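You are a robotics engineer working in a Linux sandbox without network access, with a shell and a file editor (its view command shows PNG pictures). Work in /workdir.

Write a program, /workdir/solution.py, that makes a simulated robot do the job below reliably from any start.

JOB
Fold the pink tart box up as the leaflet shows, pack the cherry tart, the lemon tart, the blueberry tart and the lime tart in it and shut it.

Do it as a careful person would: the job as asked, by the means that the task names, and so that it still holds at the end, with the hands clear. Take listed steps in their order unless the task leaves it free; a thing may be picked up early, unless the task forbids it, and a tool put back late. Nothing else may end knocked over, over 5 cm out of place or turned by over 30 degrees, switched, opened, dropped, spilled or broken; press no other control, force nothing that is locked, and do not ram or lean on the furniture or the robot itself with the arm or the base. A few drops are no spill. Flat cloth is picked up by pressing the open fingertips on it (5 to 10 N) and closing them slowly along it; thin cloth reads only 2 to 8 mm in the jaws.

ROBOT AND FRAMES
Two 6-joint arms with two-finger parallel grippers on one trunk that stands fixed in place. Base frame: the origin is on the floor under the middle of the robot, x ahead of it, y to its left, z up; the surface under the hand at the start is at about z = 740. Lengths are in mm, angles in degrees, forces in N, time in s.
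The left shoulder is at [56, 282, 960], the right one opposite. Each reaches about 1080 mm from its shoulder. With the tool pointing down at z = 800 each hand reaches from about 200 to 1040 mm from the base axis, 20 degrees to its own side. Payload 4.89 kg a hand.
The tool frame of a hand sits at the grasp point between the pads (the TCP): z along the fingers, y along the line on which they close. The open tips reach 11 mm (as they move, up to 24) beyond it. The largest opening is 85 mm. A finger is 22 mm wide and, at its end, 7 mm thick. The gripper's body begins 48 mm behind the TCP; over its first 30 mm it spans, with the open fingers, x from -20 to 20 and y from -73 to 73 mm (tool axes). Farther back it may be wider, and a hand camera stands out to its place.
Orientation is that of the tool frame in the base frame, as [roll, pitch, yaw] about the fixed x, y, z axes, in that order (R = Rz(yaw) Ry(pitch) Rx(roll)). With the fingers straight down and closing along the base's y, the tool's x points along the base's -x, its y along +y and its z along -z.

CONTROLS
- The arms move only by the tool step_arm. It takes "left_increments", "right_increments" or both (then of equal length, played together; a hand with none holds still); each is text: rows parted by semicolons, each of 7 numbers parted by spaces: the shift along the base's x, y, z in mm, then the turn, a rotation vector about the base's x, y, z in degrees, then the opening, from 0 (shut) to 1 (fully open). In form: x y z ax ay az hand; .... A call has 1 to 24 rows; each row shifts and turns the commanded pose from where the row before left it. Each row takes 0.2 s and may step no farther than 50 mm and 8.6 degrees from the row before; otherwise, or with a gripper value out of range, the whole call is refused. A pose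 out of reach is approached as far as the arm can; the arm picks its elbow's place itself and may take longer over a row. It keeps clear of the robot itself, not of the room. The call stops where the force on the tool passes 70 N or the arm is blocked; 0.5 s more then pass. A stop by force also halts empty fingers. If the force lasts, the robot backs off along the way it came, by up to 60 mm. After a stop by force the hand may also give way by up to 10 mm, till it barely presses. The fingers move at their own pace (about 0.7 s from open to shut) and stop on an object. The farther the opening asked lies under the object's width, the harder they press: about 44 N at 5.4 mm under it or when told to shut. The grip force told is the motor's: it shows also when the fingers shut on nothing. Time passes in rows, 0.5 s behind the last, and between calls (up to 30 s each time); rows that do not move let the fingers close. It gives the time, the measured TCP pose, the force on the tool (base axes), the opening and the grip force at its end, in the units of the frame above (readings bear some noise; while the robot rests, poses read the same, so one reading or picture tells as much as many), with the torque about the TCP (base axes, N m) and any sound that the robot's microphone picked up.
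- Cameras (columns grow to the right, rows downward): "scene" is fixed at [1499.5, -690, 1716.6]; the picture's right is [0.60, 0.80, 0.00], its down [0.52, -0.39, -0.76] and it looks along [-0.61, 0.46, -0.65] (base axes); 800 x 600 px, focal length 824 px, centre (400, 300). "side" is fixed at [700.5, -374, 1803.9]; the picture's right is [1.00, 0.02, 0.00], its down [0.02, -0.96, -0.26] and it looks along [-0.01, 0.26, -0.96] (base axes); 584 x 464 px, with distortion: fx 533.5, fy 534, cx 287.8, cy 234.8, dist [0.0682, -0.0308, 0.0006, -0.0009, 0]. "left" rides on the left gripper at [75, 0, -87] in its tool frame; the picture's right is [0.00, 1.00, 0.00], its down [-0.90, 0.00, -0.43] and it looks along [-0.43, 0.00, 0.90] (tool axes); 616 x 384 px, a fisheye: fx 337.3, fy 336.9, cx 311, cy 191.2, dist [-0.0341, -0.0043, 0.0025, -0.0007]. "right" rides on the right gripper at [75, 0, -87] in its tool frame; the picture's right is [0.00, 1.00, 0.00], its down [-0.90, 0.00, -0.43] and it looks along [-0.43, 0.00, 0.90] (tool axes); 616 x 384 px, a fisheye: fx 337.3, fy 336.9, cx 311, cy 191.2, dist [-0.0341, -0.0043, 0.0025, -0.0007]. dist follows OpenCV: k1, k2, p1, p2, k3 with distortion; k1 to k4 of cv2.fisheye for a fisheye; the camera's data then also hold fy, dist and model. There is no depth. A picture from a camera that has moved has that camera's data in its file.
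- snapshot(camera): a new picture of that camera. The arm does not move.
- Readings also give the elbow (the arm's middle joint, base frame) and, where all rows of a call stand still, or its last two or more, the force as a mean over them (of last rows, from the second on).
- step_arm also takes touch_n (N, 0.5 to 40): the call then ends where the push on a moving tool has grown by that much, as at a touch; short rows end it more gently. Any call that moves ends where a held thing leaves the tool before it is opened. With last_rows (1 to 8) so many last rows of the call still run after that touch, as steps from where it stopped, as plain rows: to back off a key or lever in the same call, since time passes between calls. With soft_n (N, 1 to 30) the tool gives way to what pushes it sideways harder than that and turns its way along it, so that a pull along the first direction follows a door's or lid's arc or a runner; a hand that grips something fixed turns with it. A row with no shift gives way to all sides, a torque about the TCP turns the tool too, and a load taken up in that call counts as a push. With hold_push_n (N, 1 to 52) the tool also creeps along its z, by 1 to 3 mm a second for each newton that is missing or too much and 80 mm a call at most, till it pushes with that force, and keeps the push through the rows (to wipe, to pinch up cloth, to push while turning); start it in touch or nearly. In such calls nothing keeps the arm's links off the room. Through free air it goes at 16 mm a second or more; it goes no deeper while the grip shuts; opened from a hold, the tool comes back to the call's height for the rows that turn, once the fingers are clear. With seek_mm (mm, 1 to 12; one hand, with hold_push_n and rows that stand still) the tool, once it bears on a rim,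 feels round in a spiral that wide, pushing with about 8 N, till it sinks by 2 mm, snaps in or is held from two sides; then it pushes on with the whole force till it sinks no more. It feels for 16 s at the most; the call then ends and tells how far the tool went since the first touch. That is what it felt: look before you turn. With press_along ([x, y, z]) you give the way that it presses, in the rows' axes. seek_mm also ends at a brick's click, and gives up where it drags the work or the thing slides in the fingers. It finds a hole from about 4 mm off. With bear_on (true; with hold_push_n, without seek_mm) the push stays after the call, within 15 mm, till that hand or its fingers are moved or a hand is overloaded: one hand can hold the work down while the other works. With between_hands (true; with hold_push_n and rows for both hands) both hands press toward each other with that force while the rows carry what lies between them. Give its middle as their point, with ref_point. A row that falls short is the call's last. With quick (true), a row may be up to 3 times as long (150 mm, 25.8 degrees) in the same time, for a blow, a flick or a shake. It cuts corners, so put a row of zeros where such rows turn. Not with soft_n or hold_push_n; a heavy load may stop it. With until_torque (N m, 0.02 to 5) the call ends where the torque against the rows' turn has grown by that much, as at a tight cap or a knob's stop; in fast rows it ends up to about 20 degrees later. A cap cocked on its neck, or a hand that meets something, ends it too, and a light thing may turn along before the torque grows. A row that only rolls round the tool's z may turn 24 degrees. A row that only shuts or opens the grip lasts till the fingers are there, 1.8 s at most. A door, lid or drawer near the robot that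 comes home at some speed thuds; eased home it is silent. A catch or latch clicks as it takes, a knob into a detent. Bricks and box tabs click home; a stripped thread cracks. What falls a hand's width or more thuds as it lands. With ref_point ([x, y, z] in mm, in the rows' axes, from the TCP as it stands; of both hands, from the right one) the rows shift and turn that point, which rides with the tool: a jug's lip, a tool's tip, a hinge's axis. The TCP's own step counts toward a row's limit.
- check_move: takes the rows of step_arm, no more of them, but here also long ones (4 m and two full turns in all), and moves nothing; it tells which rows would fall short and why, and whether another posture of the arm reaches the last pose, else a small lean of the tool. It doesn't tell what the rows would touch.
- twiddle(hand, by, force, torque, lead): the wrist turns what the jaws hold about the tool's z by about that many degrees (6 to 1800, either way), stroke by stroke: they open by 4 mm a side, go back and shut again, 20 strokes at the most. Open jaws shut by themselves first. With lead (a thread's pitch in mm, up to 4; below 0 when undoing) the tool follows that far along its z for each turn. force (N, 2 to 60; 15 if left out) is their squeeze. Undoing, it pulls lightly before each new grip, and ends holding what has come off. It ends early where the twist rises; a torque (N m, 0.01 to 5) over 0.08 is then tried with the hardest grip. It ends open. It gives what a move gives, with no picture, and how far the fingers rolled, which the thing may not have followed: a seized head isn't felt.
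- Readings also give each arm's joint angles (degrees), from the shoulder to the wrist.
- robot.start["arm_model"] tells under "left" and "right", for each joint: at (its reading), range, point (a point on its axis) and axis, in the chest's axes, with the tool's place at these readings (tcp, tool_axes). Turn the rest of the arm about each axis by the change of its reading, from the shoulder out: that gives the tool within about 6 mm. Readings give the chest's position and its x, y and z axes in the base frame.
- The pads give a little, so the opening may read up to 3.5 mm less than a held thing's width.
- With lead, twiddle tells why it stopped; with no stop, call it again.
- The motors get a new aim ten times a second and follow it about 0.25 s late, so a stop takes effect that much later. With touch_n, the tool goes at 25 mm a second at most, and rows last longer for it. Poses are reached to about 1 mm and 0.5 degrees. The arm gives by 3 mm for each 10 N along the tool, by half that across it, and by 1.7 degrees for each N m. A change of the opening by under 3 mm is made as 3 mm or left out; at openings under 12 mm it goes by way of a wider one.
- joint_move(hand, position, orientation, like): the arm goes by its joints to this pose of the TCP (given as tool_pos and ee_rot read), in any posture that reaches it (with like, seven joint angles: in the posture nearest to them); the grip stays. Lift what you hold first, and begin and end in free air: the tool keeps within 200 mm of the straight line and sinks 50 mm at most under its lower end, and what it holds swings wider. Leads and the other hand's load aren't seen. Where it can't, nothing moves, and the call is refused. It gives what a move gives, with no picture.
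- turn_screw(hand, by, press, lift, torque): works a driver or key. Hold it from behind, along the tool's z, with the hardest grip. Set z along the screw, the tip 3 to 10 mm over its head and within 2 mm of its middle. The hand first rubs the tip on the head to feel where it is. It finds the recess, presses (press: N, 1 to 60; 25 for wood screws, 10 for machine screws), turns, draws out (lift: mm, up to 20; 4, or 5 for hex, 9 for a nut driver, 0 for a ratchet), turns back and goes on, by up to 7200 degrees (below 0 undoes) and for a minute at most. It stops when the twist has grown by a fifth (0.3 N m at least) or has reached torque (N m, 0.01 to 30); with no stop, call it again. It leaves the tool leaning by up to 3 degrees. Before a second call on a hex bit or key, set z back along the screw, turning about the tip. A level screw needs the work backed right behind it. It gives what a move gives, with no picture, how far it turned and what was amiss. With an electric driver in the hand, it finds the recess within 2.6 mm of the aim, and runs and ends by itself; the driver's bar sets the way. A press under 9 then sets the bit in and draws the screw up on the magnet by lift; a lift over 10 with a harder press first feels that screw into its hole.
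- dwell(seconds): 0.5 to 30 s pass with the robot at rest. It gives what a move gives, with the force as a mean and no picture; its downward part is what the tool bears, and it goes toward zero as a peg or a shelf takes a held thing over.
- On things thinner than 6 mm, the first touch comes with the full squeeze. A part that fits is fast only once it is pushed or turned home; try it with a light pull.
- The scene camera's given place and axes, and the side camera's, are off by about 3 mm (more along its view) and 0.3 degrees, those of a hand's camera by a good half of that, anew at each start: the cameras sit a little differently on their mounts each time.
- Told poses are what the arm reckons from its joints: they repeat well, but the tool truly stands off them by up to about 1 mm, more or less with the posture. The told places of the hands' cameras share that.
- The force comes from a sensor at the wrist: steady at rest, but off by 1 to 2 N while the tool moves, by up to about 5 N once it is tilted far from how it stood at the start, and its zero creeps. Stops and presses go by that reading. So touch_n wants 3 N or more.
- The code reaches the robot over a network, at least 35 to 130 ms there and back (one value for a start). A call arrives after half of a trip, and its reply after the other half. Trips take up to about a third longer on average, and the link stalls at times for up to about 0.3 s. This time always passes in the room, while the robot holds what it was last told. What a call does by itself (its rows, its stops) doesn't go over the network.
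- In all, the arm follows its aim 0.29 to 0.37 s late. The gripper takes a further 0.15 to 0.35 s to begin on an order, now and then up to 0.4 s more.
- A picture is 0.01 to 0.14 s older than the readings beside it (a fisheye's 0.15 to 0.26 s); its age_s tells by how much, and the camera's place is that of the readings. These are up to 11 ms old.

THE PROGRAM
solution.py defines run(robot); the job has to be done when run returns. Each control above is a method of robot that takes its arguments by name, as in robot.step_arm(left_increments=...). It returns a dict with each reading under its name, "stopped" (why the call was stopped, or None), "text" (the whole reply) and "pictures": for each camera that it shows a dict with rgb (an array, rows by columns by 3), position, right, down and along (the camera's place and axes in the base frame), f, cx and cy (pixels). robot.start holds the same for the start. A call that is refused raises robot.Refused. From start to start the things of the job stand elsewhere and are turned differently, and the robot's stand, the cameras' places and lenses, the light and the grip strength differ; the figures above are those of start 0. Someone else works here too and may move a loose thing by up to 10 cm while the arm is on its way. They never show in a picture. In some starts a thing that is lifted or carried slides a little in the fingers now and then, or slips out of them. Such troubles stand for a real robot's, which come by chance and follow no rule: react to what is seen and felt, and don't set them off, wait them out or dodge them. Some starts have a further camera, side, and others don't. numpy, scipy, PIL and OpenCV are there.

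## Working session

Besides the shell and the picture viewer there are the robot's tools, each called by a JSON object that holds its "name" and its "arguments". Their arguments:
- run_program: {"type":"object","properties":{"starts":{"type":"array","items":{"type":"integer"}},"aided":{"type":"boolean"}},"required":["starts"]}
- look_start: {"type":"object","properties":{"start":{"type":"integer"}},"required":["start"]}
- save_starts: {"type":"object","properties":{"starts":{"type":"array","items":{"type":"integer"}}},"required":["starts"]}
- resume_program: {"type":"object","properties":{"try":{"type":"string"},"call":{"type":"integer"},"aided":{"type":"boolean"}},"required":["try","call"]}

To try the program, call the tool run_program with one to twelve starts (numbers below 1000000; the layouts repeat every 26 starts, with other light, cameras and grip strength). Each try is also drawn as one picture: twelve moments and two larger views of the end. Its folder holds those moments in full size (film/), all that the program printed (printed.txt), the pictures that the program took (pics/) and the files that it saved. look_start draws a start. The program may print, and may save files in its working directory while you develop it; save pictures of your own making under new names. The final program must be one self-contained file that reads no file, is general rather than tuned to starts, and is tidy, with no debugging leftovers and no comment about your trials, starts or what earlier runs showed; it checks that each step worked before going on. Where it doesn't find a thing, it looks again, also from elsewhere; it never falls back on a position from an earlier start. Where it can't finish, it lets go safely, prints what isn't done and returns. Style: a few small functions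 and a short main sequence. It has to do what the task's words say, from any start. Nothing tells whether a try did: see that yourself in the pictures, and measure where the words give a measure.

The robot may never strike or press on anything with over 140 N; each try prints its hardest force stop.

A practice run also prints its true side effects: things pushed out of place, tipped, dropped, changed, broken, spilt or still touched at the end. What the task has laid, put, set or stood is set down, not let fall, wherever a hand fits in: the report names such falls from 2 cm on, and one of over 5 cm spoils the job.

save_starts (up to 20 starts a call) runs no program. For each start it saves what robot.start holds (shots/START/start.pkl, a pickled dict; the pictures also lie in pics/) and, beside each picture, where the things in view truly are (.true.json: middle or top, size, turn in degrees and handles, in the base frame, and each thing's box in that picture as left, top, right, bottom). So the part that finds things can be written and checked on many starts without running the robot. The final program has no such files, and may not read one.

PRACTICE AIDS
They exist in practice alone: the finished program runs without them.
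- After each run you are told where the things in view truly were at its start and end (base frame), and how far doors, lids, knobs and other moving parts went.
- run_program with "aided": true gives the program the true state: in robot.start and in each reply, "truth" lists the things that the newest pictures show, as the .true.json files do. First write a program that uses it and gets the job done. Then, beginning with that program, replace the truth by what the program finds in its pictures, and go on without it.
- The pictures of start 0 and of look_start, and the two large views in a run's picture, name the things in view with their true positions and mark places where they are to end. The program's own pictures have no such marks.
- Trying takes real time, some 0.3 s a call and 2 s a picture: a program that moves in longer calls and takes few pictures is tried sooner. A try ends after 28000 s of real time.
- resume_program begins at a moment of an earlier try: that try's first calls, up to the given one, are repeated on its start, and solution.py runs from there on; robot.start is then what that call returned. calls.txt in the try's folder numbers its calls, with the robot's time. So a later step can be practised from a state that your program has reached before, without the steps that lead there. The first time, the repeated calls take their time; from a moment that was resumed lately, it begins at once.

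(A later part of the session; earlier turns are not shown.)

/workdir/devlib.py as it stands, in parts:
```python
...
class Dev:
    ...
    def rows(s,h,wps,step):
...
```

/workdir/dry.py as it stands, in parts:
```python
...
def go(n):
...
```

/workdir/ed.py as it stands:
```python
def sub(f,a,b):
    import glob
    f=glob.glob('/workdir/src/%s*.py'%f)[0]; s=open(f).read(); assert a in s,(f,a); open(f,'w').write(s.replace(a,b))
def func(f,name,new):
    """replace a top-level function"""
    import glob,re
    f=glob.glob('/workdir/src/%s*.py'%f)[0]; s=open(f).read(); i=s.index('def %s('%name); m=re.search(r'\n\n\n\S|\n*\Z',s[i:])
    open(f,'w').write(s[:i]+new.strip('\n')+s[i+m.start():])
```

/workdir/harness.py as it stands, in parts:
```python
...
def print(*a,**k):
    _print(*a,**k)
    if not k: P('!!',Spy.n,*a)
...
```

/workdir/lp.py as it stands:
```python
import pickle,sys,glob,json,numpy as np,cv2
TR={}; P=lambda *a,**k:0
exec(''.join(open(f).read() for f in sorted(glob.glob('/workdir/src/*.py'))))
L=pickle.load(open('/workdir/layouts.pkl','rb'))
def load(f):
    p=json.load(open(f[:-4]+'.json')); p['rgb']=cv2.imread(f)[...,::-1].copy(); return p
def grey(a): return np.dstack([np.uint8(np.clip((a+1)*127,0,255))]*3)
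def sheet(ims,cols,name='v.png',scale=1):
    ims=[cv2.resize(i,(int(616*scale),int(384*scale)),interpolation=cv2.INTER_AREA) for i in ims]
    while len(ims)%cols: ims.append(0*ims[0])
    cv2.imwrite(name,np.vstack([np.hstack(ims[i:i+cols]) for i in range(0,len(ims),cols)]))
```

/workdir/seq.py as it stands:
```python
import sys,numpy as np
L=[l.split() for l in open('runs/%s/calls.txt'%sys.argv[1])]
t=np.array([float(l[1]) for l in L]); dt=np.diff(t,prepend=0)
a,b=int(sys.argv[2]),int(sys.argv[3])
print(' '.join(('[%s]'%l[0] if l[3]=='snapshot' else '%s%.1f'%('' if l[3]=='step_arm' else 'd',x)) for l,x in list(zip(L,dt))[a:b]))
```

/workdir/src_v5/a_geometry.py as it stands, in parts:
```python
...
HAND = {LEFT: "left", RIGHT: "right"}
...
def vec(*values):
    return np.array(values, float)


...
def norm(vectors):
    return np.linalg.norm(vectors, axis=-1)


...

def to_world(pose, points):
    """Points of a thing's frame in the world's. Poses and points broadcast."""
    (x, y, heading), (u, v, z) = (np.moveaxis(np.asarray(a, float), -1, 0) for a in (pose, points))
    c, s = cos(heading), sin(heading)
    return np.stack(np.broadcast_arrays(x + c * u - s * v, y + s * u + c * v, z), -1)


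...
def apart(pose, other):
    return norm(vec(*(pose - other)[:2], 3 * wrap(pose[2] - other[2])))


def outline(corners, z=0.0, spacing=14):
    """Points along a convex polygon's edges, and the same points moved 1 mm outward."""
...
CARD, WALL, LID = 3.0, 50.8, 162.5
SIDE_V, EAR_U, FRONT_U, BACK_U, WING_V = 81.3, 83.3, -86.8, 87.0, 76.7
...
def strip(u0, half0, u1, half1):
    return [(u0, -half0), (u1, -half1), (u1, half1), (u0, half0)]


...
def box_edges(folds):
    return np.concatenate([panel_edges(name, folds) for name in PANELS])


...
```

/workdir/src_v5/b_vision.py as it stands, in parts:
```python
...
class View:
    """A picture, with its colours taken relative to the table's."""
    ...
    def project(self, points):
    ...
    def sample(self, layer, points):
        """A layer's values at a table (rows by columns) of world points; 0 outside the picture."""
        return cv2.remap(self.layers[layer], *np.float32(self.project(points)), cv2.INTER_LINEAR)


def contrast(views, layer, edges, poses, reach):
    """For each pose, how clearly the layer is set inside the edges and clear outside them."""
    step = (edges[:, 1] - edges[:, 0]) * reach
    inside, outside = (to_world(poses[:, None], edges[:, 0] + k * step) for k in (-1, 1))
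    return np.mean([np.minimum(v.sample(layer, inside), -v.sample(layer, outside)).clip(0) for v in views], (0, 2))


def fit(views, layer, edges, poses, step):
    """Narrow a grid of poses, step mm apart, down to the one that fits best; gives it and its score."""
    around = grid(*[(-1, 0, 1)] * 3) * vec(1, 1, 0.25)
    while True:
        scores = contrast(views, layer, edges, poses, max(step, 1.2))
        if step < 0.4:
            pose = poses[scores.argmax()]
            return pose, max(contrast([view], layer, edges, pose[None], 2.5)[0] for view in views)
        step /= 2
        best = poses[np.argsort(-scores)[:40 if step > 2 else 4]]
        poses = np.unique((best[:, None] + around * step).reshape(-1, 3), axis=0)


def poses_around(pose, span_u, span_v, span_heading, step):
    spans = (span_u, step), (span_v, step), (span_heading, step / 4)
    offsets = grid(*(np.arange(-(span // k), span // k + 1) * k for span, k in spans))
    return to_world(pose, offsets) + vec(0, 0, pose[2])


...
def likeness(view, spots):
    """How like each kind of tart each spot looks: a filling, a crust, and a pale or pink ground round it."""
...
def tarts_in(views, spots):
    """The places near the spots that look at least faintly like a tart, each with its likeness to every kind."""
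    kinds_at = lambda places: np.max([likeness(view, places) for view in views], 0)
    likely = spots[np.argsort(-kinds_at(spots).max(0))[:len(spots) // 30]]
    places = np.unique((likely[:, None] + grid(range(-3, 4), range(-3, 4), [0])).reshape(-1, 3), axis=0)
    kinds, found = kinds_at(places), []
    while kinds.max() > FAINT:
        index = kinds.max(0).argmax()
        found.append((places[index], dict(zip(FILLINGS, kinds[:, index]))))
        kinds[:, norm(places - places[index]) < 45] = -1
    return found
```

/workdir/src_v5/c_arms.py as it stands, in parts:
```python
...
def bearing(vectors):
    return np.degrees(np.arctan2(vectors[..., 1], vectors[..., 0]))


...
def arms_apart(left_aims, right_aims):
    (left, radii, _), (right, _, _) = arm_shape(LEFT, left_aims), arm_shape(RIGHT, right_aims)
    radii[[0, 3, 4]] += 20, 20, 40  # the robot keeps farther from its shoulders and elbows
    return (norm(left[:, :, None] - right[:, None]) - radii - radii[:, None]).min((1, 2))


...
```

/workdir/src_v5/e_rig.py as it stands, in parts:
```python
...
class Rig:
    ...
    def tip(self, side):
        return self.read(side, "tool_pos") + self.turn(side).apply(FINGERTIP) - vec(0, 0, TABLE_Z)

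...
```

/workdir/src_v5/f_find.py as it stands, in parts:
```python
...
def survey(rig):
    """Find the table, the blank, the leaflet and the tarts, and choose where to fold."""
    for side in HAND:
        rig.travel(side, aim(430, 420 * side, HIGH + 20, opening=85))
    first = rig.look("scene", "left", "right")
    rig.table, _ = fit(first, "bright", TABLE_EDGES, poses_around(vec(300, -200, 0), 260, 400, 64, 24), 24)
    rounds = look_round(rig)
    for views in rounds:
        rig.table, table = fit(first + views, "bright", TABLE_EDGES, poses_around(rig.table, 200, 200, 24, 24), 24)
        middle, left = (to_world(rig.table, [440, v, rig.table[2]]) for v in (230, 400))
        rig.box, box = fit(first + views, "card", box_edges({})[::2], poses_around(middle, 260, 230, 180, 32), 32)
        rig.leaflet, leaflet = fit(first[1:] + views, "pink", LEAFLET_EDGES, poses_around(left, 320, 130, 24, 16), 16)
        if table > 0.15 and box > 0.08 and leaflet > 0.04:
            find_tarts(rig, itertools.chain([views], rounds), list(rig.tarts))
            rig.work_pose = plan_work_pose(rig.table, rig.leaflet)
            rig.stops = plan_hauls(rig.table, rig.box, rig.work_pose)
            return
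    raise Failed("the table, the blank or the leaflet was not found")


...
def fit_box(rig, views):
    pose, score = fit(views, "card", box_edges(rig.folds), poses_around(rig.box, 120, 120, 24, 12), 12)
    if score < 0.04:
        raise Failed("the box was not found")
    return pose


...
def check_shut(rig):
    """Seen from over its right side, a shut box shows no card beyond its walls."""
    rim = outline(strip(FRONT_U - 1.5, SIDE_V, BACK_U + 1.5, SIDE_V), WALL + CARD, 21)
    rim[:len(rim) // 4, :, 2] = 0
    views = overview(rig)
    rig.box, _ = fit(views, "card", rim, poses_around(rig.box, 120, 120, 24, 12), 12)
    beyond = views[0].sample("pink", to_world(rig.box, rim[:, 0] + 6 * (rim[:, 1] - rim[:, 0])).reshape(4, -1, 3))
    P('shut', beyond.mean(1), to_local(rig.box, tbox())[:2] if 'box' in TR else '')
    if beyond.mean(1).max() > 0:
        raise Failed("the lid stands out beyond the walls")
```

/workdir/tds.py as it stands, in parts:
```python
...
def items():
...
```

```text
truly, at the start (base frame, mm): pink tart box middle [539.0, -69.0, 741.0], turned -104.0 degrees; cherry tart middle [360.0, -238.0, 750.0], turned 133.0 degrees; pink tart box inside top [541.0, -70.0, 743.0], turned -104.0 degrees; lemon tart middle [251.0, -189.0, 750.0], turned 20.0 degrees; blueberry tart middle [958.0, -54.0, 750.0], turned -150.0 degrees; lime tart middle [925.0, -161.0, 750.0], turned -106.0 degrees; box leaflet middle [664.0, 219.0, 873.0], turned 2.0 degrees; pink tart box left side middle [566.0, 35.0, 741.0], turned to -0.0 degrees (shut 90.0, open 0.0); pink tart box left front ear middle [457.0, 62.0, 741.0], turned to -0.0 degrees (shut 90.0, open 0.0); pink tart box left back ear middle [674.0, 7.0, 741.0], turned to 0.0 degrees (shut 90.0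, open 0.0); pink tart box front wall middle [431.0, -42.0, 741.0], turned to -0.0 degrees (shut 90.0, open 0.0); pink tart box wall top middle [403.0, -34.0, 741.0], turned to -0.0 degrees (shut 90.0, open 0.0); pink tart box inner wall middle [375.0, -27.0, 741.0], turned to -0.0 degrees (shut 90.0, open 0.0); pink tart box back wall middle [648.0, -97.0, 741.0], turned to -0.0 degrees (shut 90.0, open 0.0); pink tart box left lid wing middle [779.0, -30.0, 741.0], turned to 0.0 degrees (shut 90.0, open 0.0); pink tart box right back ear middle [621.0, -200.0, 741.0], turned to 0.0 degrees (shut 90.0, open 0.0)
truly, at the end (base frame, mm): pink tart box middle [521.0, -141.0, 741.0], turned -106.0 degrees; cherry tart middle [482.0, -163.0, 753.0], turned 153.0 degrees; pink tart box inside top [523.0, -142.0, 743.0], turned -106.0 degrees; lemon tart middle [546.0, -182.0, 753.0], turned -89.0 degrees; blueberry tart middle [564.0, -120.0, 753.0], turned -159.0 degrees; lime tart middle [500.0, -100.0, 753.0], turned 174.0 degrees
truly, parts that move: pink tart box left side turns from 90 (shut) to 0 (open) degrees: -0 at the start, -0 to 143.2 on the way, 89.5 at the end; pink tart box left front ear turns from 90 (shut) to 0 (open) degrees: -0 at the start, -17.7 to 148 on the way, 89.6 at the end; pink tart box left back ear turns from 90 (shut) to 0 (open) degrees: 0 at the start, -17.7 to 172 on the way, 89.7 at the end; pink tart box front wall turns from 90 (shut) to 0 (open) degrees: -0 at the start, -0 to 92.8 on the way, 89.4 at the end; pink tart box wall top turns from 90 (shut) to 0 (open) degrees: -0 at the start, -0 to 98.6 on the way, 91.1 at the end; pink tart box inner wall turns from 90 (shut) to 0 (open) degrees: -0 at the start, -0 to 108.7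 on the way, 88.1 at the end; pink tart box back wall turns from 90 (shut) to 0 (open) degrees: -0 at the start, -1.3 to 90.5 on the way, 90.1 at the end; pink tart box left lid wing turns from 90 (shut) to 0 (open) degrees: 0 at the start, 0 to 172 on the way, 92.8 at the end

start 332: the program ran to its end; ended at 1174 s after 520 calls; force stops 0; side effects: none; picture: runs/110_start332/film.png
truly, at the start (base frame, mm): pink tart box middle [600.0, -69.0, 741.0], turned -87.0 degrees; cherry tart middle [274.0, -63.0, 750.0], turned 162.0 degrees; pink tart box inside top [601.0, -69.0, 743.0], turned -87.0 degrees; lemon tart middle [286.0, 41.0, 750.0], turned -37.0 degrees; blueberry tart middle [1062.0, -113.0, 750.0], turned -150.0 degrees; lime tart middle [1041.0, 41.0, 750.0], turned -86.0 degrees; box leaflet middle [554.0, 231.0, 873.0], turned -6.0 degrees; pink tart box right side middle [606.0, -176.0, 741.0], turned to -0.0 degrees (shut 90.0, open 0.0); pink tart box right back ear middle [718.0, -170.0, 741.0], turned to 0.0 degrees (shut 90.0, open 0.0); pink tart box right front ear middle [494.0, -183.0, 741.0], turned to -0.0 degrees (shut 90.0, open 0.0); pink tart box right lid wing middle [828.0, -153.0, 741.0], turned to 0.0 degrees (shut 90.0, open 0.0); pink tart box back wall middle [712.0, -63.0, 741.0], turned to -0.0 degrees (shut 90.0, open 0.0); pink tart box front wall middle [488.0, -76.0, 741.0], turned to -0.0 degrees (shut 90.0, open 0.0); pink tart box lid middle [819.0, -57.0, 741.0], turned to 0.0 degrees (shut 90.0, open 0.0); pink tart box wall top middle [459.0, -77.0, 741.0], turned to -0.0 degrees (shut 90.0, open 0.0); pink tart box left front ear middle [481.0, 31.0, 741.0], turned to -0.0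 degrees (shut 90.0, open 0.0)
truly, at the end (base frame, mm): pink tart box middle [518.0, -105.0, 741.0], turned -103.0 degrees; cherry tart middle [481.0, -130.0, 753.0], turned 137.0 degrees; pink tart box inside top [519.0, -106.0, 743.0], turned -103.0 degrees; lemon tart middle [546.0, -145.0, 753.0], turned -158.0 degrees; blueberry tart middle [560.0, -81.0, 753.0], turned -138.0 degrees; lime tart middle [496.0, -69.0, 753.0], turned 160.0 degrees; box leaflet middle [554.0, 231.0, 873.0], turned -6.0 degrees
truly, parts that move: pink tart box right side turns from 90 (shut) to 0 (open) degrees: -0 at the start, -0 to 143.4 on the way, 89.5 at the end; pink tart box right back ear turns from 90 (shut) to 0 (open) degrees: 0 at the start, -18.2 to 172 on the way, 89.6 at the end; pink tart box right front ear turns from 90 (shut) to 0 (open) degrees: -0 at the start, -18.3 to 149.4 on the way, 89.6 at the end; pink tart box right lid wing turns from 90 (shut) to 0 (open) degrees: 0 at the start, 0 to 172 on the way, 90.3 at the end; pink tart box back wall turns from 90 (shut) to 0 (open) degrees: -0 at the start, -1.4 to 90.5 on the way, 89.9 at the end; pink tart box front wall turns from 90 (shut) to 0 (open) degrees: -0 at the start, -0 to 94.3 on the way, 89.4 at the end; pink tart box lid turns from 90 (shut) to 0 (open) degrees: 0 at the start, -0.9 to 92.4 on the way, 92.4 at the end; pink tart box wall top turns from 90 (shut) to 0 (open) degrees: -0 at the start, -0 to 98.6 on the way, 89.4 at the end

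start 333: the program ran to its end; ended at 1238 s after 545 calls; force stops 0; side effects: none; picture: runs/110_start333/film.png
truly, at the start (base frame, mm): pink tart box middle [614.0, -87.0, 741.0], turned -96.0 degrees; cherry tart middle [359.0, -105.0, 750.0], turned -140.0 degrees; pink tart box inside top [616.0, -87.0, 743.0], turned -96.0 degrees; lemon tart middle [407.0, 86.0, 750.0], turned 51.0 degrees; blueberry tart middle [878.0, 65.0, 750.0], turned -146.0 degrees; lime tart middle [1018.0, 72.0, 750.0], turned -70.0 degrees; box leaflet middle [691.0, 239.0, 873.0], turned -7.0 degrees; pink tart box right back ear middle [714.0, -205.0, 741.0], turned to 0.0 degrees (shut 90.0, open 0.0); pink tart box right lid wing middle [826.0, -206.0, 741.0], turned to 0.0 degrees (shut 90.0, open 0.0); pink tart box left front ear middle [513.0, 31.0, 741.0], turned to -0.0 degrees (shut 90.0, open 0.0); pink tart box right side middle [603.0, -194.0, 741.0], turned to -0.0 degrees (shut 90.0, open 0.0); pink tart box left side middle [625.0, 20.0, 741.0], turned to -0.0 degrees (shut 90.0, open 0.0); pink tart box back wall middle [726.0, -99.0, 741.0], turned to -0.0 degrees (shut 90.0, open 0.0); pink tart box lid middle [832.0, -110.0, 741.0], turned to 0.0 degrees (shut 90.0, open 0.0); pink tart box front wall middle [503.0, -75.0, 741.0], turned to -0.0 degrees (shut 90.0, open 0.0); pink tart box wall top middle [474.0, -72.0, 741.0], turned to -0.0 degrees (shut 90.0, open 0.0)
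truly, at the end (base frame, mm): pink tart box middle [513.0, -97.0, 741.0], turned -102.0 degrees; cherry tart middle [478.0, -121.0, 753.0], turned -147.0 degrees; pink tart box inside top [515.0, -97.0, 743.0], turned -102.0 degrees; lemon tart middle [541.0, -139.0, 753.0], turned -61.0 degrees; blueberry tart middle [556.0, -71.0, 753.0], turned -116.0 degrees; lime tart middle [489.0, -61.0, 753.0], turned 164.0 degrees
truly, parts that move: pink tart box right back ear turns from 90 (shut) to 0 (open) degrees: 0 at the start, -20 to 172 on the way, 89.6 at the end; pink tart box right lid wing turns from 90 (shut) to 0 (open) degrees: 0 at the start, 0 to 172 on the way, 91.2 at the end; pink tart box left front ear turns from 90 (shut) to 0 (open) degrees: -0 at the start, -18 to 152.7 on the way, 89.6 at the end; pink tart box right side turns from 90 (shut) to 0 (open) degrees: -0 at the start, -0 to 144.1 on the way, 89.5 at the end; pink tart box left side turns from 90 (shut) to 0 (open) degrees: -0 at the start, -0 to 143.3 on the way, 89.5 at the end; pink tart box back wall turns from 90 (shut) to 0 (open) degrees: -0 at the start, -1.4 to 90.5 on the way, 89.8 at the end; pink tart box lid turns from 90 (shut) to 0 (open) degrees: 0 at the start, -0.9 to 92.5 on the way, 92.5 at the end; pink tart box front wall turns from 90 (shut) to 0 (open) degrees: -0 at the start, -0 to 92.7 on the way, 89.4 at the end
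raise_back: the box was not found

start 334: the program did not end by itself; ended at 52 s after 23 calls; force stops 0; side effects: none; picture: runs/110_start334/film.png
truly, at the start (base frame, mm): pink tart box middle [652.0, -121.0, 741.0], turned 115.0 degrees; cherry tart middle [263.0, -224.0, 750.0], turned 120.0 degrees; pink tart box inside top [650.0, -121.0, 743.0], turned 115.0 degrees; lemon tart middle [366.0, 91.0, 750.0], turned 16.0 degrees; blueberry tart middle [929.0, -237.0, 750.0], turned -158.0 degrees; lime tart middle [1058.0, -125.0, 750.0], turned 85.0 degrees; box leaflet middle [692.0, 169.0, 873.0], turned 2.0 degrees; pink tart box left back ear middle [595.0, -264.0, 741.0], turned to 0.0 degrees (shut 90.0, open 0.0); pink tart box right side middle [607.0, -23.0, 741.0], turned to -0.0 degrees (shut 90.0, open 0.0); pink tart box left lid wing middle [490.0, -301.0, 741.0], turned to 0.0 degrees (shut 90.0, open 0.0); pink tart box right back ear middle [505.0, -70.0, 741.0], turned to 0.0 degrees (shut 90.0, open 0.0); pink tart box left side middle [696.0, -218.0, 741.0], turned to -0.0 degrees (shut 90.0, open 0.0); pink tart box right front ear middle [709.0, 24.0, 741.0], turned to -0.0 degrees (shut 90.0, open 0.0); pink tart box back wall middle [550.0, -167.0, 741.0], turned to -0.0 degrees (shut 90.0, open 0.0); pink tart box lid middle [452.0, -212.0, 741.0], turned to 0.0 degrees (shut 90.0, open 0.0); pink tart box front wall middle [754.0, -74.0, 741.0], turned to -0.0 degrees (shut 90.0, open 0.0)
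truly, at the end (base frame, mm): pink tart box middle [652.0, -121.0, 741.0], turned 115.0 degrees; cherry tart middle [263.0, -224.0, 750.0], turned 120.0 degrees; pink tart box inside top [650.0, -121.0, 743.0], turned 115.0 degrees; lemon tart middle [366.0, 91.0, 750.0], turned 16.0 degrees; blueberry tart middle [929.0, -237.0, 750.0], turned -158.0 degrees; lime tart middle [1058.0, -125.0, 750.0], turned 85.0 degrees; pink tart box right lid wing middle [409.0, -125.0, 741.0], turned to 0.0 degrees (shut 90.0, open 0.0); pink tart box right back ear middle [505.0, -70.0, 741.0], turned to 0.0 degrees (shut 90.0, open 0.0); pink tart box right side middle [607.0, -23.0, 741.0], turned to -0.0 degrees (shut 90.0, open 0.0); pink tart box lid middle [452.0, -212.0, 741.0], turned to 0.0 degrees (shut 90.0, open 0.0); pink tart box back wall middle [550.0, -167.0, 741.0], turned to -0.0 degrees (shut 90.0, open 0.0); pink tart box lid flap middle [359.0, -255.0, 741.0], turned to 0.0 degrees (shut 90.0, open 0.0); pink tart box right front ear middle [709.0, 24.0, 741.0], turned to -0.0 degrees (shut 90.0, open 0.0); box leaflet middle [692.0, 169.0, 873.0], turned 2.0 degrees; pink tart box left lid wing middle [490.0, -301.0, 741.0], turned to 0.0 degrees (shut 90.0, open 0.0); pink tart box left back ear middle [595.0, -264.0, 741.0], turned to 0.0 degrees (shut 90.0, open 0.0)
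truly, parts that move: pink tart box left back ear turns from 90 (shut) to 0 (open) degrees: 0 at the start, 0 to 0 on the way, 0 at the end; pink tart box right side turns from 90 (shut) to 0 (open) degrees: -0 at the start, -0 to -0 on the way, -0 at the end; pink tart box left lid wing turns from 90 (shut) to 0 (open) degrees: 0 at the start, 0 to 0 on the way, 0 at the end; pink tart box right back ear turns from 90 (shut) to 0 (open) degrees: 0 at the start, 0 to 0 on the way, 0 at the end; pink tart box left side turns from 90 (shut) to 0 (open) degrees: -0 at the start, -0 to -0 on the way, -0 at the end; pink tart box right front ear turns from 90 (shut) to 0 (open) degrees: -0 at the start, -0 to -0 on the way, -0 at the end; pink tart box back wall turns from 90 (shut) to 0 (open) degrees: -0 at the start, -0 to -0 on the way, -0 at the end; pink tart box lid turns from 90 (shut) to 0 (open) degrees: 0 at the start, 0 to 0 on the way, 0 at the end

start 335: the program did not end by itself; ended at 54 s after 23 calls; force stops 0; side effects: none; picture: runs/110_start335/film.png
truly, at the start (base frame, mm): pink tart box middle [632.0, -36.0, 741.0], turned -83.0 degrees; cherry tart middle [339.0, -24.0, 750.0], turned -106.0 degrees; pink tart box inside top [634.0, -36.0, 743.0], turned -83.0 degrees; lemon tart middle [390.0, 102.0, 750.0], turned 46.0 degrees; blueberry tart middle [1038.0, -113.0, 750.0], turned -86.0 degrees; lime tart middle [1039.0, 39.0, 750.0], turned 141.0 degrees; box leaflet middle [613.0, 294.0, 873.0], turned -4.0 degrees; pink tart box right side middle [645.0, -143.0, 741.0], turned to -0.0 degrees (shut 90.0, open 0.0); pink tart box right back ear middle [756.0, -129.0, 741.0], turned to 0.0 degrees (shut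 90.0, open 0.0); pink tart box right front ear middle [534.0, -156.0, 741.0], turned to -0.0 degrees (shut 90.0, open 0.0); pink tart box right lid wing middle [865.0, -105.0, 741.0], turned to 0.0 degrees (shut 90.0, open 0.0); pink tart box left side middle [619.0, 70.0, 741.0], turned to -0.0 degrees (shut 90.0, open 0.0); pink tart box back wall middle [744.0, -23.0, 741.0], turned to -0.0 degrees (shut 90.0, open 0.0); pink tart box left back ear middle [730.0, 84.0, 741.0], turned to 0.0 degrees (shut 90.0, open 0.0); pink tart box left front ear middle [508.0, 56.0, 741.0], turned to -0.0 degrees (shut 90.0, open 0.0); pink tart box front wall middle [521.0, -50.0, 741.0], turned to -0.0 degrees (shut 90.0, open 0.0)
truly, at the end (base frame, mm): pink tart box middle [632.0, -36.0, 741.0], turned -83.0 degrees; cherry tart middle [339.0, -24.0, 750.0], turned -106.0 degrees; pink tart box inside top [634.0, -36.0, 743.0], turned -83.0 degrees; lemon tart middle [390.0, 102.0, 750.0], turned 46.0 degrees; blueberry tart middle [1038.0, -113.0, 750.0], turned -86.0 degrees; lime tart middle [1039.0, 39.0, 750.0], turned 141.0 degrees; pink tart box inner wall middle [464.0, -57.0, 741.0], turned to -0.0 degrees (shut 90.0, open 0.0); pink tart box wall top middle [492.0, -54.0, 741.0], turned to -0.0 degrees (shut 90.0, open 0.0); pink tart box front wall middle [521.0, -50.0, 741.0], turned to -0.0 degrees (shut 90.0, open 0.0); pink tart box left front ear middle [508.0, 56.0, 741.0], turned to -0.0 degrees (shut 90.0, open 0.0); pink tart box right front ear middle [534.0, -156.0, 741.0], turned to -0.0 degrees (shut 90.0, open 0.0); pink tart box left side middle [619.0, 70.0, 741.0], turned to -0.0 degrees (shut 90.0, open 0.0); pink tart box right side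 middle [645.0, -143.0, 741.0], turned to -0.0 degrees (shut 90.0, open 0.0); pink tart box back wall middle [744.0, -23.0, 741.0], turned to -0.0 degrees (shut 90.0, open 0.0); pink tart box left back ear middle [730.0, 84.0, 741.0], turned to 0.0 degrees (shut 90.0, open 0.0); box leaflet middle [613.0, 294.0, 873.0], turned -4.0 degrees
truly, parts that move: pink tart box right side turns from 90 (shut) to 0 (open) degrees: -0 at the start, -0 to -0 on the way, -0 at the end; pink tart box right back ear turns from 90 (shut) to 0 (open) degrees: 0 at the start, 0 to 0 on the way, 0 at the end; pink tart box right front ear turns from 90 (shut) to 0 (open) degrees: -0 at the start, -0 to -0 on the way, -0 at the end; pink tart box right lid wing turns from 90 (shut) to 0 (open) degrees: 0 at the start, 0 to 0 on the way, 0 at the end; pink tart box left side turns from 90 (shut) to 0 (open) degrees: -0 at the start, -0 to -0 on the way, -0 at the end; pink tart box back wall turns from 90 (shut) to 0 (open) degrees: -0 at the start, -0 to -0 on the way, -0 at the end; pink tart box left back ear turns from 90 (shut) to 0 (open) degrees: 0 at the start, 0 to 0 on the way, 0 at the end; pink tart box left front ear turns from 90 (shut) to 0 (open) degrees: -0 at the start, -0 to -0 on the way, -0 at the end
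```

```bash
cd /workdir; for s in 329 334 335; do ls runs/110_start$s; cat runs/110_start$s/printed.txt; tail -n 3 runs/110_start$s/calls.txt; done; dmesg 2>/dev/null | tail -5; free -m; cat /sys/fs/cgroup/memory.events /sys/fs/cgroup/memory.max 2>/dev/null
cat > t43.py <<'E'
import dry,sys,time,tracemalloc
from dry import *
tracemalloc.start(); peak={}
def wrapf(n):
    real=getattr(dry,n)
    def f(*a):
        tracemalloc.reset_peak(); t=time.process_time()
        try: return real(*a)
        finally: peak[n]=np.maximum(peak.get(n,0),[tracemalloc.get_traced_memory()[1]/1e6,time.process_time()-t])
    setattr(dry,n,f)
for n in ('plan_spot','plan_route','plan_grip','plan_work_pose','plan_handover','plan_hold'): wrapf(n)
for n in eval(sys.argv[1]): print(go(n)[1])
for k,v in peak.items(): print(k,'%d MB %.1f s'%tuple(v))
E
OMP_NUM_THREADS=1 python3 t43.py '(17,0)'
```

```text
calls.txt
film
film.png
pics
printed.txt
solution.py
21 53.4 s step_arm
22 54.5 s dwell
23 54.6 s snapshot
calls.txt
film
film.png
pics
printed.txt
solution.py
21 50.4 s step_arm
22 51.5 s dwell
23 51.5 s snapshot
calls.txt
film
film.png
pics
printed.txt
solution.py
21 52.7 s step_arm
22 53.8 s dwell
23 53.9 s snapshot
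               total        used        free      shared  buff/cache   available
Mem:            3984         351        3491          13         373        3632
Swap:              0           0           0
[]
[]
plan_work_pose 435 MB 19.3 s
plan_grip 71 MB 1.9 s
plan_spot 566 MB 6.1 s
plan_route 47 MB 0.9 s
plan_hold 18 MB 0.2 s
plan_handover 99 MB 1.2 s
```

```bash
cd /workdir && cat > x.py <<'E'
import resource,time
QUIET='all'; UNTIL=2
def _w(n):
    real=globals()[n]
    def f(*a):
        t=time.process_time(); P('>',n,resource.getrusage(0).ru_maxrss//1000)
        try: return real(*a)
        finally: P('<',n,resource.getrusage(0).ru_maxrss//1000,'MB %.1f s'%(time.process_time()-t))
    globals()[n]=f
for _n in ('plan_spot','plan_route','plan_grip','plan_work_pose','fit','tarts_in'): _w(_n)
E
./B x.py
```

```text
(no output)
```

{"name": "run_program", "arguments": {"starts": [329], "aided": true}}

```text
start 329: the program ran to its end; ended at 100 s after 36 calls; force stops 0; side effects: none; picture: runs/111_start329/film.png
truly, at the start (base frame, mm): pink tart box middle [648.0, -109.0, 741.0], turned -113.0 degrees; cherry tart middle [361.0, -126.0, 750.0], turned 40.0 degrees; pink tart box inside top [650.0, -109.0, 743.0], turned -113.0 degrees; lemon tart middle [355.0, 141.0, 750.0], turned -151.0 degrees; blueberry tart middle [897.0, 71.0, 750.0], turned -13.0 degrees; lime tart middle [990.0, 62.0, 750.0], turned -47.0 degrees; box leaflet middle [704.0, 239.0, 873.0], turned 3.0 degrees; pink tart box right back ear middle [710.0, -250.0, 741.0], turned to 0.0 degrees (shut 90.0, open 0.0); pink tart box right side middle [607.0, -207.0, 741.0], turned to -0.0 degrees (shut 90.0, open 0.0); pink tart box right lid wing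 middle [816.0, -284.0, 741.0], turned to 0.0 degrees (shut 90.0, open 0.0); pink tart box right front ear middle [503.0, -164.0, 741.0], turned to -0.0 degrees (shut 90.0, open 0.0); pink tart box back wall middle [752.0, -152.0, 741.0], turned to -0.0 degrees (shut 90.0, open 0.0); pink tart box lid middle [850.0, -193.0, 741.0], turned to -0.0 degrees (shut 90.0, open 0.0); pink tart box left front ear middle [586.0, 34.0, 741.0], turned to -0.0 degrees (shut 90.0, open 0.0); pink tart box front wall middle [545.0, -65.0, 741.0], turned to -0.0 degrees (shut 90.0, open 0.0); pink tart box left side middle [690.0, -10.0, 741.0], turned to -0.0 degrees (shut 90.0, open 0.0)
truly, at the end (base frame, mm): pink tart box middle [648.0, -109.0, 741.0], turned -113.0 degrees; cherry tart middle [439.0, 162.0, 750.0], turned 52.0 degrees; pink tart box inside top [650.0, -109.0, 743.0], turned -113.0 degrees; lemon tart middle [355.0, 141.0, 750.0], turned -151.0 degrees; blueberry tart middle [897.0, 71.0, 750.0], turned -13.0 degrees; lime tart middle [990.0, 62.0, 750.0], turned -47.0 degrees; pink tart box left front ear middle [586.0, 34.0, 741.0], turned to -0.0 degrees (shut 90.0, open 0.0); pink tart box inner wall middle [492.0, -43.0, 741.0], turned to -0.0 degrees (shut 90.0, open 0.0); pink tart box wall top middle [518.0, -54.0, 741.0], turned to -0.0 degrees (shut 90.0, open 0.0); box leaflet middle [704.0, 239.0, 873.0], turned 3.0 degrees; pink tart box front wall middle [545.0, -65.0, 741.0], turned to -0.0 degrees (shut 90.0, open 0.0); pink tart box left side middle [690.0, -10.0, 741.0], turned to -0.0 degrees (shut 90.0, open 0.0); pink tart box right front ear middle [503.0, -164.0, 741.0], turned to -0.0 degrees (shut 90.0, open 0.0); pink tart box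 right side middle [607.0, -207.0, 741.0], turned to -0.0 degrees (shut 90.0, open 0.0); pink tart box left back ear middle [793.0, -53.0, 741.0], turned to 0.0 degrees (shut 90.0, open 0.0)
truly, parts that move: pink tart box right back ear turns from 90 (shut) to 0 (open) degrees: 0 at the start, 0 to 0 on the way, 0 at the end; pink tart box right side turns from 90 (shut) to 0 (open) degrees: -0 at the start, -0 to -0 on the way, -0 at the end; pink tart box right lid wing turns from 90 (shut) to 0 (open) degrees: 0 at the start, 0 to 0 on the way, 0 at the end; pink tart box right front ear turns from 90 (shut) to 0 (open) degrees: -0 at the start, -0 to -0 on the way, -0 at the end; pink tart box back wall turns from 90 (shut) to 0 (open) degrees: -0 at the start, -0 to -0 on the way, -0 at the end; pink tart box lid turns from 90 (shut) to 0 (open) degrees: -0 at the start, -0 to -0 on the way, -0 at the end; pink tart box left front ear turns from 90 (shut) to 0 (open) degrees: -0 at the start, -0 to -0 on the way, -0 at the end; pink tart box front wall turns from 90 (shut) to 0 (open) degrees: -0 at the start, -0 to -0 on the way, -0 at the end
```

```bash
cd /workdir && ./L | grep -v '^> \(fit\|tarts\)'
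```

```text
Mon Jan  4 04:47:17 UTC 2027
/workdir/runs/111_start329
< fit 255 MB 1.7 s
< fit 255 MB 0.5 s
< fit 456 MB 8.7 s
< fit 456 MB 5.8 s
< tarts_in 456 MB 10.9 s
> plan_work_pose 456
< plan_work_pose 601 MB 10.2 s
== 0 survey from 0 t=27 
> plan_grip 601
< plan_grip 601 MB 0.4 s
> plan_grip 601
< plan_grip 601 MB 0.5 s
> plan_grip 601
< plan_grip 601 MB 0.6 s
> plan_grip 601
< plan_grip 601 MB 0.6 s
< tarts_in 601 MB 0.9 s
> plan_grip 601
< plan_grip 601 MB 0.4 s
< tarts_in 601 MB 1.1 s
> plan_spot 601
< plan_spot 743 MB 4.3 s
> plan_route 743
< plan_route 743 MB 0.2 s
squeeze 4 49.1 1.5
carried 25 25 (439.1 161.9 22) 49.1 1.8
carried 9 9 (439.4 161.9 2) 49.1 1.9
< tarts_in 743 MB 0.8 s
== 1 stage_tarts from 16 t=99 
calls 36
```

```bash
cd /workdir && python3 - <<'E'
from ed import *
sub('a','''def to_world(pose, points):''','''def in_batches(function, rows, size=250):
    """A function's values for many rows, worked out with little memory."""
    return np.concatenate([function(rows[first:first + size]) for first in range(0, len(rows), size)], -1)


def to_world(pose, points):''')
sub('b',"scores = contrast(views, layer, edges, poses, max(step, 1.2))","scores = in_batches(lambda some: contrast(views, layer, edges, some, max(step, 1.2)), poses)")
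sub('b',"kinds_at = lambda places: np.max([likeness(view, places) for view in views], 0)","kinds_at = lambda places: in_batches(lambda some: np.max([likeness(view, some) for view in views], 0), places)")
sub('c',"    return (norm(left[:, :, None] - right[:, None]) - radii - radii[:, None]).min((1, 2))","    return np.min([(norm(left[:, [ball]] - right) - radii).min(1) - radius for ball, radius in enumerate(radii)], 0)")
sub('a',"    return np.linalg.norm(vectors, axis=-1)","    return np.sqrt(np.einsum(\"...i,...i\", vectors, vectors))")
E
./B x.py; OMP_NUM_THREADS=1 python3 t43.py '(17,0)'
```

```text
[]
[]
plan_work_pose 21 MB 9.7 s
plan_grip 3 MB 0.5 s
plan_spot 26 MB 2.9 s
plan_route 33 MB 0.6 s
plan_hold 1 MB 0.1 s
plan_handover 89 MB 0.3 s
```

```bash
cd /workdir && python3 seq.py 110_start333 360 425; ls runs/110_start333/pics/*.png | xargs -n1 basename | tr '\n' ' ' | sed 's/.png//g' | cut -c 500-
```

```text
[361] 2.9 4.4 2.3 2.2 4.4 2.8 3.2 1.4 3.0 4.1 3.5 5.6 1.6 3.0 d1.2 [377] 2.7 d1.2 [380] 3.8 5.6 1.4 2.6 d1.1 [386] 3.6 1.2 5.6 1.0 2.6 d1.1 [393] 3.6 5.6 1.4 2.5 d1.2 [399] 2.8 4.6 6.3 4.7 3.6 5.6 1.0 4.4 d1.1 [409] 2.8 d1.1 [412] 2.7 d1.1 [415] 5.4 d1.2 [418] 2.4 d1.1 [421] 1.5 1.8 1.8 1.4
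ight 428_right 431_right 437_right 445_right 451_right 462_right 465_right 468_right 471_right 474_right 489_right 493_right 496_right 499_right 502_right 518_right 521_right 525_right 528_right 531_right 546_right 549_right 552_right 555_right 559_right 575_right 578_right 583_left 601_right 
```

```bash
cd /workdir && cat >> lp.py <<'E'
def snaps(d):
    """call number -> picture file"""
    calls=[int(l.split()[0]) for l in open(d+'/calls.txt') if 'snapshot' in l]
    files=[f for f in sorted(glob.glob(d+'/pics/*.png'),key=lambda f:int(f.split('/')[-1].split('_')[0])) if not f.split('/')[-1].startswith('000')]
    return dict(zip(calls,files))
E
cat > t44.py <<'E'
from lp import *
S=snaps('runs/110_start333')
folds={f"{h} {p}":a for h in HAND.values() for p,a in (("side",90),("front ear",90),("back ear",90),("wing",92))}; folds.update({"front":90,"inner wall":180,"flap":50})
box=vec(516,-97,-12); ims=[]
for c in (380,386,393,399):
    p=load(S[c]); v=View(p); pose,s=fit([v],"card",box_edges(folds),poses_around(box,120,120,24,12),12); print(c,S[c],pose,s)
    if c in(380,393): box=pose; continue
    im=p['rgb'][...,::-1].copy(); g=grey(v.layers['card'])
    for x,y in zip(*v.project(to_world(pose,box_edges(folds)[:,0]))): cv2.circle(g,(int(x),int(y)),1,(0,0,255),-1)
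    ims+=[im,g]
sheet(ims,2)
E
python3 t44.py
```

```text
380 runs/110_start333/pics/431_right.png [513.99494029 -95.76222879 -12.5625    ] 0.1228796
386 runs/110_start333/pics/437_right.png [508.36994029 -99.51222879 -12.375     ] 0.027946154
393 runs/110_start333/pics/445_right.png [512.86994029 -93.88722879 -12.65625   ] 0.19698524
399 runs/110_start333/pics/451_right.png [511.36994029 -98.76222879 -12.        ] 0.15089898
```

View /workdir/v.png

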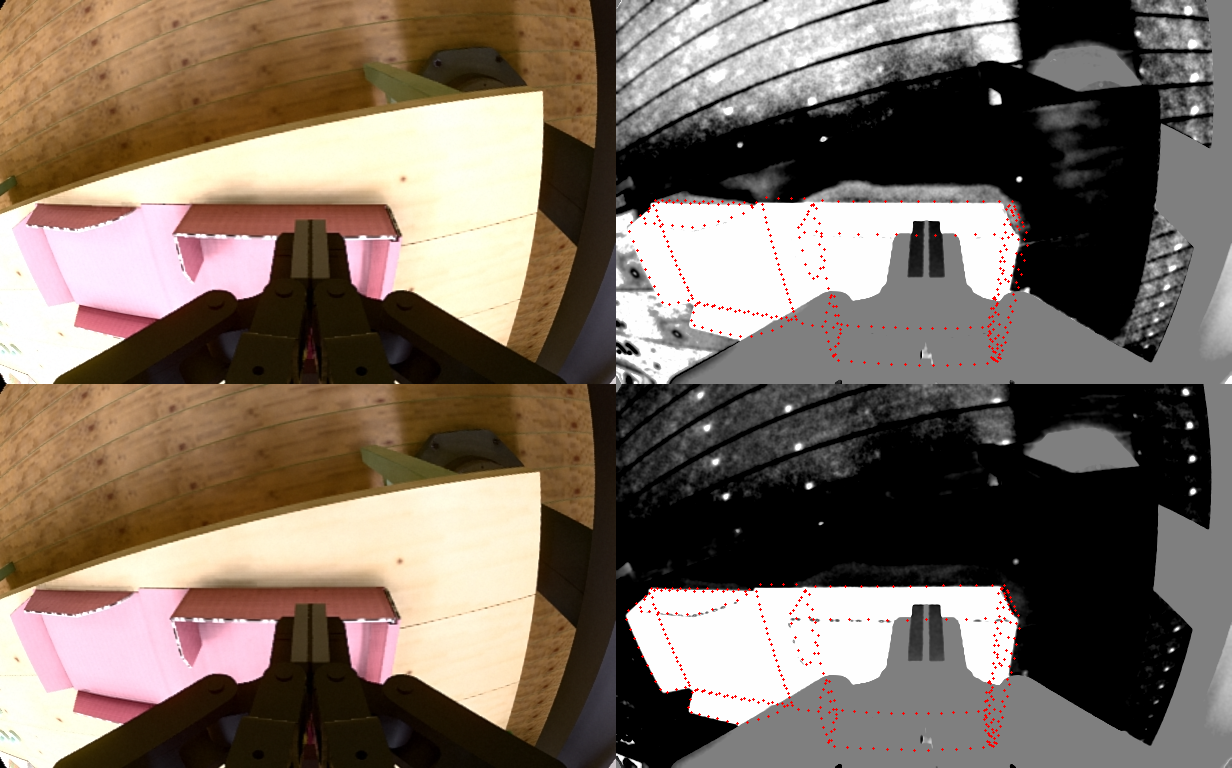

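```bash
cd /workdir && cat > t45.py <<'E'
from lp import *
S=snaps('runs/110_start333')
folds={f"{h} {p}":a for h in HAND.values() for p,a in (("side",90),("front ear",90),("back ear",90),("wing",92))}; folds.update({"front":90,"inner wall":180,"flap":50})
box=vec(516,-97,-12)
for c in (377,380,386,393,399):
    v=View(load(S[c])); print(c,*['%s %.3f'%(p.round(1),s) for p,s in (fit([v],l,box_edges(folds),poses_around(box,120,120,24,12),12) for l in('card','pink'))])
# aided runs with truth, brightened
for d in ('runs/104_start307','runs/107_start1092','runs/107_start298'):
    st={pickle.loads(x)[0]:pickle.loads(x)[2] for x in pickle.load(open(d+'/state.pkl','rb')).values()}
    pics=pickle.load(open(d+'/pics.pkl','rb')); sel=[]
    for n0,s in st.items():
        if n0<100 or 'lid' in s['folds']: continue
        for want in('overview','check_unmoved'):
            x=next((x for x in pics if x[0]>n0 and x[2]==want),None)
            if x and x[0]<n0+12 and 'box' in x[4]: sel.append((s,x))
    for gain in (1,1.12,1.25):
        rows=[]
        for s,(n,cam,fn,p,tr) in sel[::2]:
            p=dict(p); p['rgb']=np.uint8((p['rgb']*gain).clip(0,255)); v=View(p); b=tr['box']; t=vec(*b['centre'][:2],b['yaw']+90)
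            r=[fit([v],l,box_edges(s['folds']),poses_around(t+vec(5,5,1),36,36,6,12),12) for l in('card','pink')]
            r.append(max(r,key=lambda x:x[1])); rows.append([(norm((q-t)[:2]),sc) for q,sc in r])
        rows=np.array(rows); print(d,gain,len(rows),*['| %s fail %d err med %.1f max %.1f'%(k,(rows[:,i,1]<.04).sum(),np.median(rows[:,i,0]),rows[rows[:,i,1]>.04,i,0].max(initial=0)) for i,k in enumerate(('card','pink','best'))])
E
OMP_NUM_THREADS=1 python3 t45.py
```

```text
377 [516.4 -96.6 -12.3] 0.091 [513.8 -94.4 -12.7] 0.146
380 [514.  -95.8 -12.6] 0.123 [513.4 -94.  -12.8] 0.155
386 [514.  -96.  -12.8] 0.027 [513.3 -99.  -12. ] 0.121
393 [512.9 -93.8 -12.8] 0.199 [513.8 -94.4 -12.6] 0.190
399 [511.3 -98.6 -12. ] 0.150 [511.9 -98.4 -12. ] 0.149
runs/104_start307 1 11 | card fail 0 err med 3.0 max 5.1 | pink fail 1 err med 3.7 max 4.8 | best fail 0 err med 2.6 max 5.1
runs/104_start307 1.12 11 | card fail 0 err med 1.8 max 5.9 | pink fail 1 err med 3.0 max 9.5 | best fail 0 err med 1.8 max 5.8
runs/104_start307 1.25 11 | card fail 3 err med 3.9 max 10.5 | pink fail 3 err med 4.5 max 10.8 | best fail 3 err med 4.1 max 10.5
runs/107_start1092 1 13 | card fail 0 err med 4.1 max 6.0 | pink fail 0 err med 4.2 max 6.0 | best fail 0 err med 4.1 max 6.0
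runs/107_start1092 1.12 13 | card fail 0 err med 3.7 max 5.9 | pink fail 0 err med 4.5 max 6.0 | best fail 0 err med 3.9 max 6.0
runs/107_start1092 1.25 13 | card fail 0 err med 4.1 max 5.7 | pink fail 2 err med 3.6 max 5.6 | best fail 0 err med 4.3 max 5.4
runs/107_start298 1 11 | card fail 0 err med 4.3 max 5.4 | pink fail 0 err med 4.3 max 5.4 | best fail 0 err med 4.3 max 5.4
runs/107_start298 1.12 11 | card fail 0 err med 4.5 max 9.3 | pink fail 0 err med 4.5 max 9.3 | best fail 0 err med 4.5 max 9.3
runs/107_start298 1.25 11 | card fail 0 err med 4.7 max 9.3 | pink fail 0 err med 5.3 max 9.3 | best fail 0 err med 5.3 max 9.3
```

```bash
cd /workdir && python3 - <<'E'
from ed import *
sub('b','''def poses_around(''','''def fit_card(views, edges, poses, step):
    """The better of two fits: to what is plainly pink, and to what may be card paled by overexposure."""
    return max((fit(views, layer, edges, poses, step) for layer in ("pink", "card")), key=lambda result: result[1])


def poses_around(''')
sub('f','fit(first + views, "card", box_edges({})[::2]','fit_card(first + views, box_edges({})[::2]')
sub('f','fit(views, "card", box_edges(rig.folds)','fit_card(views, box_edges(rig.folds)')
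sub('f','fit(views, "card", rim','fit_card(views, rim')
E
grep -n '"card"' src/*.py; ls t2*.py t3*.py | xargs grep -l "survey\|check_shut" | xargs wc -l
```

```text
src/b_vision.py:25:                       "card": soft(np.maximum(magenta / vivid - 0.065, (b - 251) / 80))}
src/b_vision.py:69:    return max((fit(views, layer, edges, poses, step) for layer in ("pink", "card")), key=lambda result: result[1])
src/f_find.py:139:        was, now = (contrast(views, "card", edges[moved], rig.box[None], 3)[0] for edges in (old, new))
0
```

```bash
cd /workdir && cat > t46.py <<'E'
from lp import *
from multiprocessing import Pool
def tip_of(p):
    R=np.array([p['right'],p['down'],p['along']]).T; Rt=np.array([[0,1,0],[-.9,0,-.43],[-.43,0,.9]]).T
    T=R@np.linalg.inv(Rt); return np.array(p['position'])+T@vec(-75,0,111)-vec(0,0,740),bearing(-T[:,0])
def one(d):
    S=list(snaps(d).values()); n=int(d.split('start')[1]); tb,b,l,T=L[n%26]; out=[n]
    views=[View(load(f)) for f in S[:6]]
    pose,s=fit_card(views,box_edges({})[::2],poses_around(to_world(tb,[440,230,tb[2]]),260,230,180,32),32)
    out+=['%.0f/%.2f'%(apart(pose,b),s)]
    if len(S)>60:
        p=load(S[-1]); tip,yaw=tip_of(p); h=yaw-90; box=to_world(vec(*tip[:2],h),[-75,50,h]); v=[View(p)]
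        rim=outline(strip(FRONT_U-1.5,SIDE_V,BACK_U+1.5,SIDE_V),WALL+CARD,21); rim[:len(rim)//4,:,2]=0
        box,_=fit_card(v,rim,poses_around(box,120,120,24,12),12)
        out+=['%.1f'%v[0].sample("pink",to_world(box,rim[:,0]+6*(rim[:,1]-rim[:,0])).reshape(4,-1,3)).mean(1).max()]
    return ' '.join(map(str,out))
if __name__=='__main__':
    ds=[d for r in('083','085','092','108','110') for d in sorted(glob.glob('runs/%s_*'%r)) if glob.glob(d+'/pics/*.png')]
    print('; '.join(Pool(2).map(one,ds,1)))
E
time OMP_NUM_THREADS=1 python3 t46.py
```

```text
112 2/0.25 -0.9; 113 3/0.18 -0.8; 117 5/0.25 -0.9; 124 2/0.26 -0.8; 126 6/0.22 -0.7; 127 8/0.21 -1.0; 131 2/0.17 -0.5; 134 5/0.25 -0.8; 135 7/0.20 -0.9; 145 4/0.21 -0.9; 200 2/0.22 -0.8; 222 1/0.14 -0.9; 260 2/0.21 -0.8; 262 1/0.22 -0.8; 263 8/0.22 -0.8; 266 2/0.22 -0.8; 267 2/0.16 -0.9; 270 4/0.24 -0.8; 271 4/0.24 -0.9; 272 3/0.24 -0.9; 276 4/0.25; 277 4/0.19 -0.7; 279 4/0.24 -0.7; 285 3/0.25 -0.8; 286 3/0.18 -0.8; 288 3/0.20 -0.9; 289 7/0.14 -0.8; 291 6/0.17 -0.8; 295 4/0.26 -0.8; 298 4/0.27; 302 3/0.21 -0.9; 306 2/0.18 -0.9; 307 7/0.26; 309 4/0.23 -0.9; 310 2/0.24 -0.8; 311 5/0.20 -0.8; 312 5/0.15 -1.0; 313 1/0.27 -0.8; 314 2/0.25 -0.8; 315 2/0.27 -0.7; 316 3/0.27 -0.8; 317 2/0.14 -0.9; 318 5/0.25 -0.8; 319 3/0.18 -0.9; 320 5/0.11 -0.9; 321 5/0.19 -0.9; 322 2/0.23 -0.8; 323 2/0.23 -0.8; 324 3/0.20 -0.9; 325 3/0.21 -0.8; 326 4/0.15 -0.8; 327 9/0.18 -0.9; 328 3/0.23 -0.8; 329 4/0.19; 330 4/0.22 -0.8; 331 4/0.14 -0.9; 332 2/0.24 -0.9; 333 7/0.25 -0.8; 334 4/0.16; 335 7/0.13
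real	1m59.040s
user	3m48.031s
sys	0m1.838s
```

```bash
cd /workdir && ./F; awk 'length>120' solution.py; cp solution.py final_v6.py; rm -rf src_v6; cp -r src src_v6; df -h /workdir | tail -1; ps aux --sort=-rss | head -4 | cut -c1-150
```

```text
1358 solution.py
/dev/vda        252G  7.1G   75G   9% /
USER       PID %CPU %MEM    VSZ   RSS TTY      STAT START   TIME COMMAND
root         1  0.5  0.3  66192 13524 ?        S<Ll Jan03   2:34 /process_api --firecracker-init --addr 0.0.0.0:2024 --max-ws-buffer-size 32768 --bloc
agent    11630  0.0  0.1   7112  4232 ?        R    04:51   0:00 ps aux --sort=-rss
```

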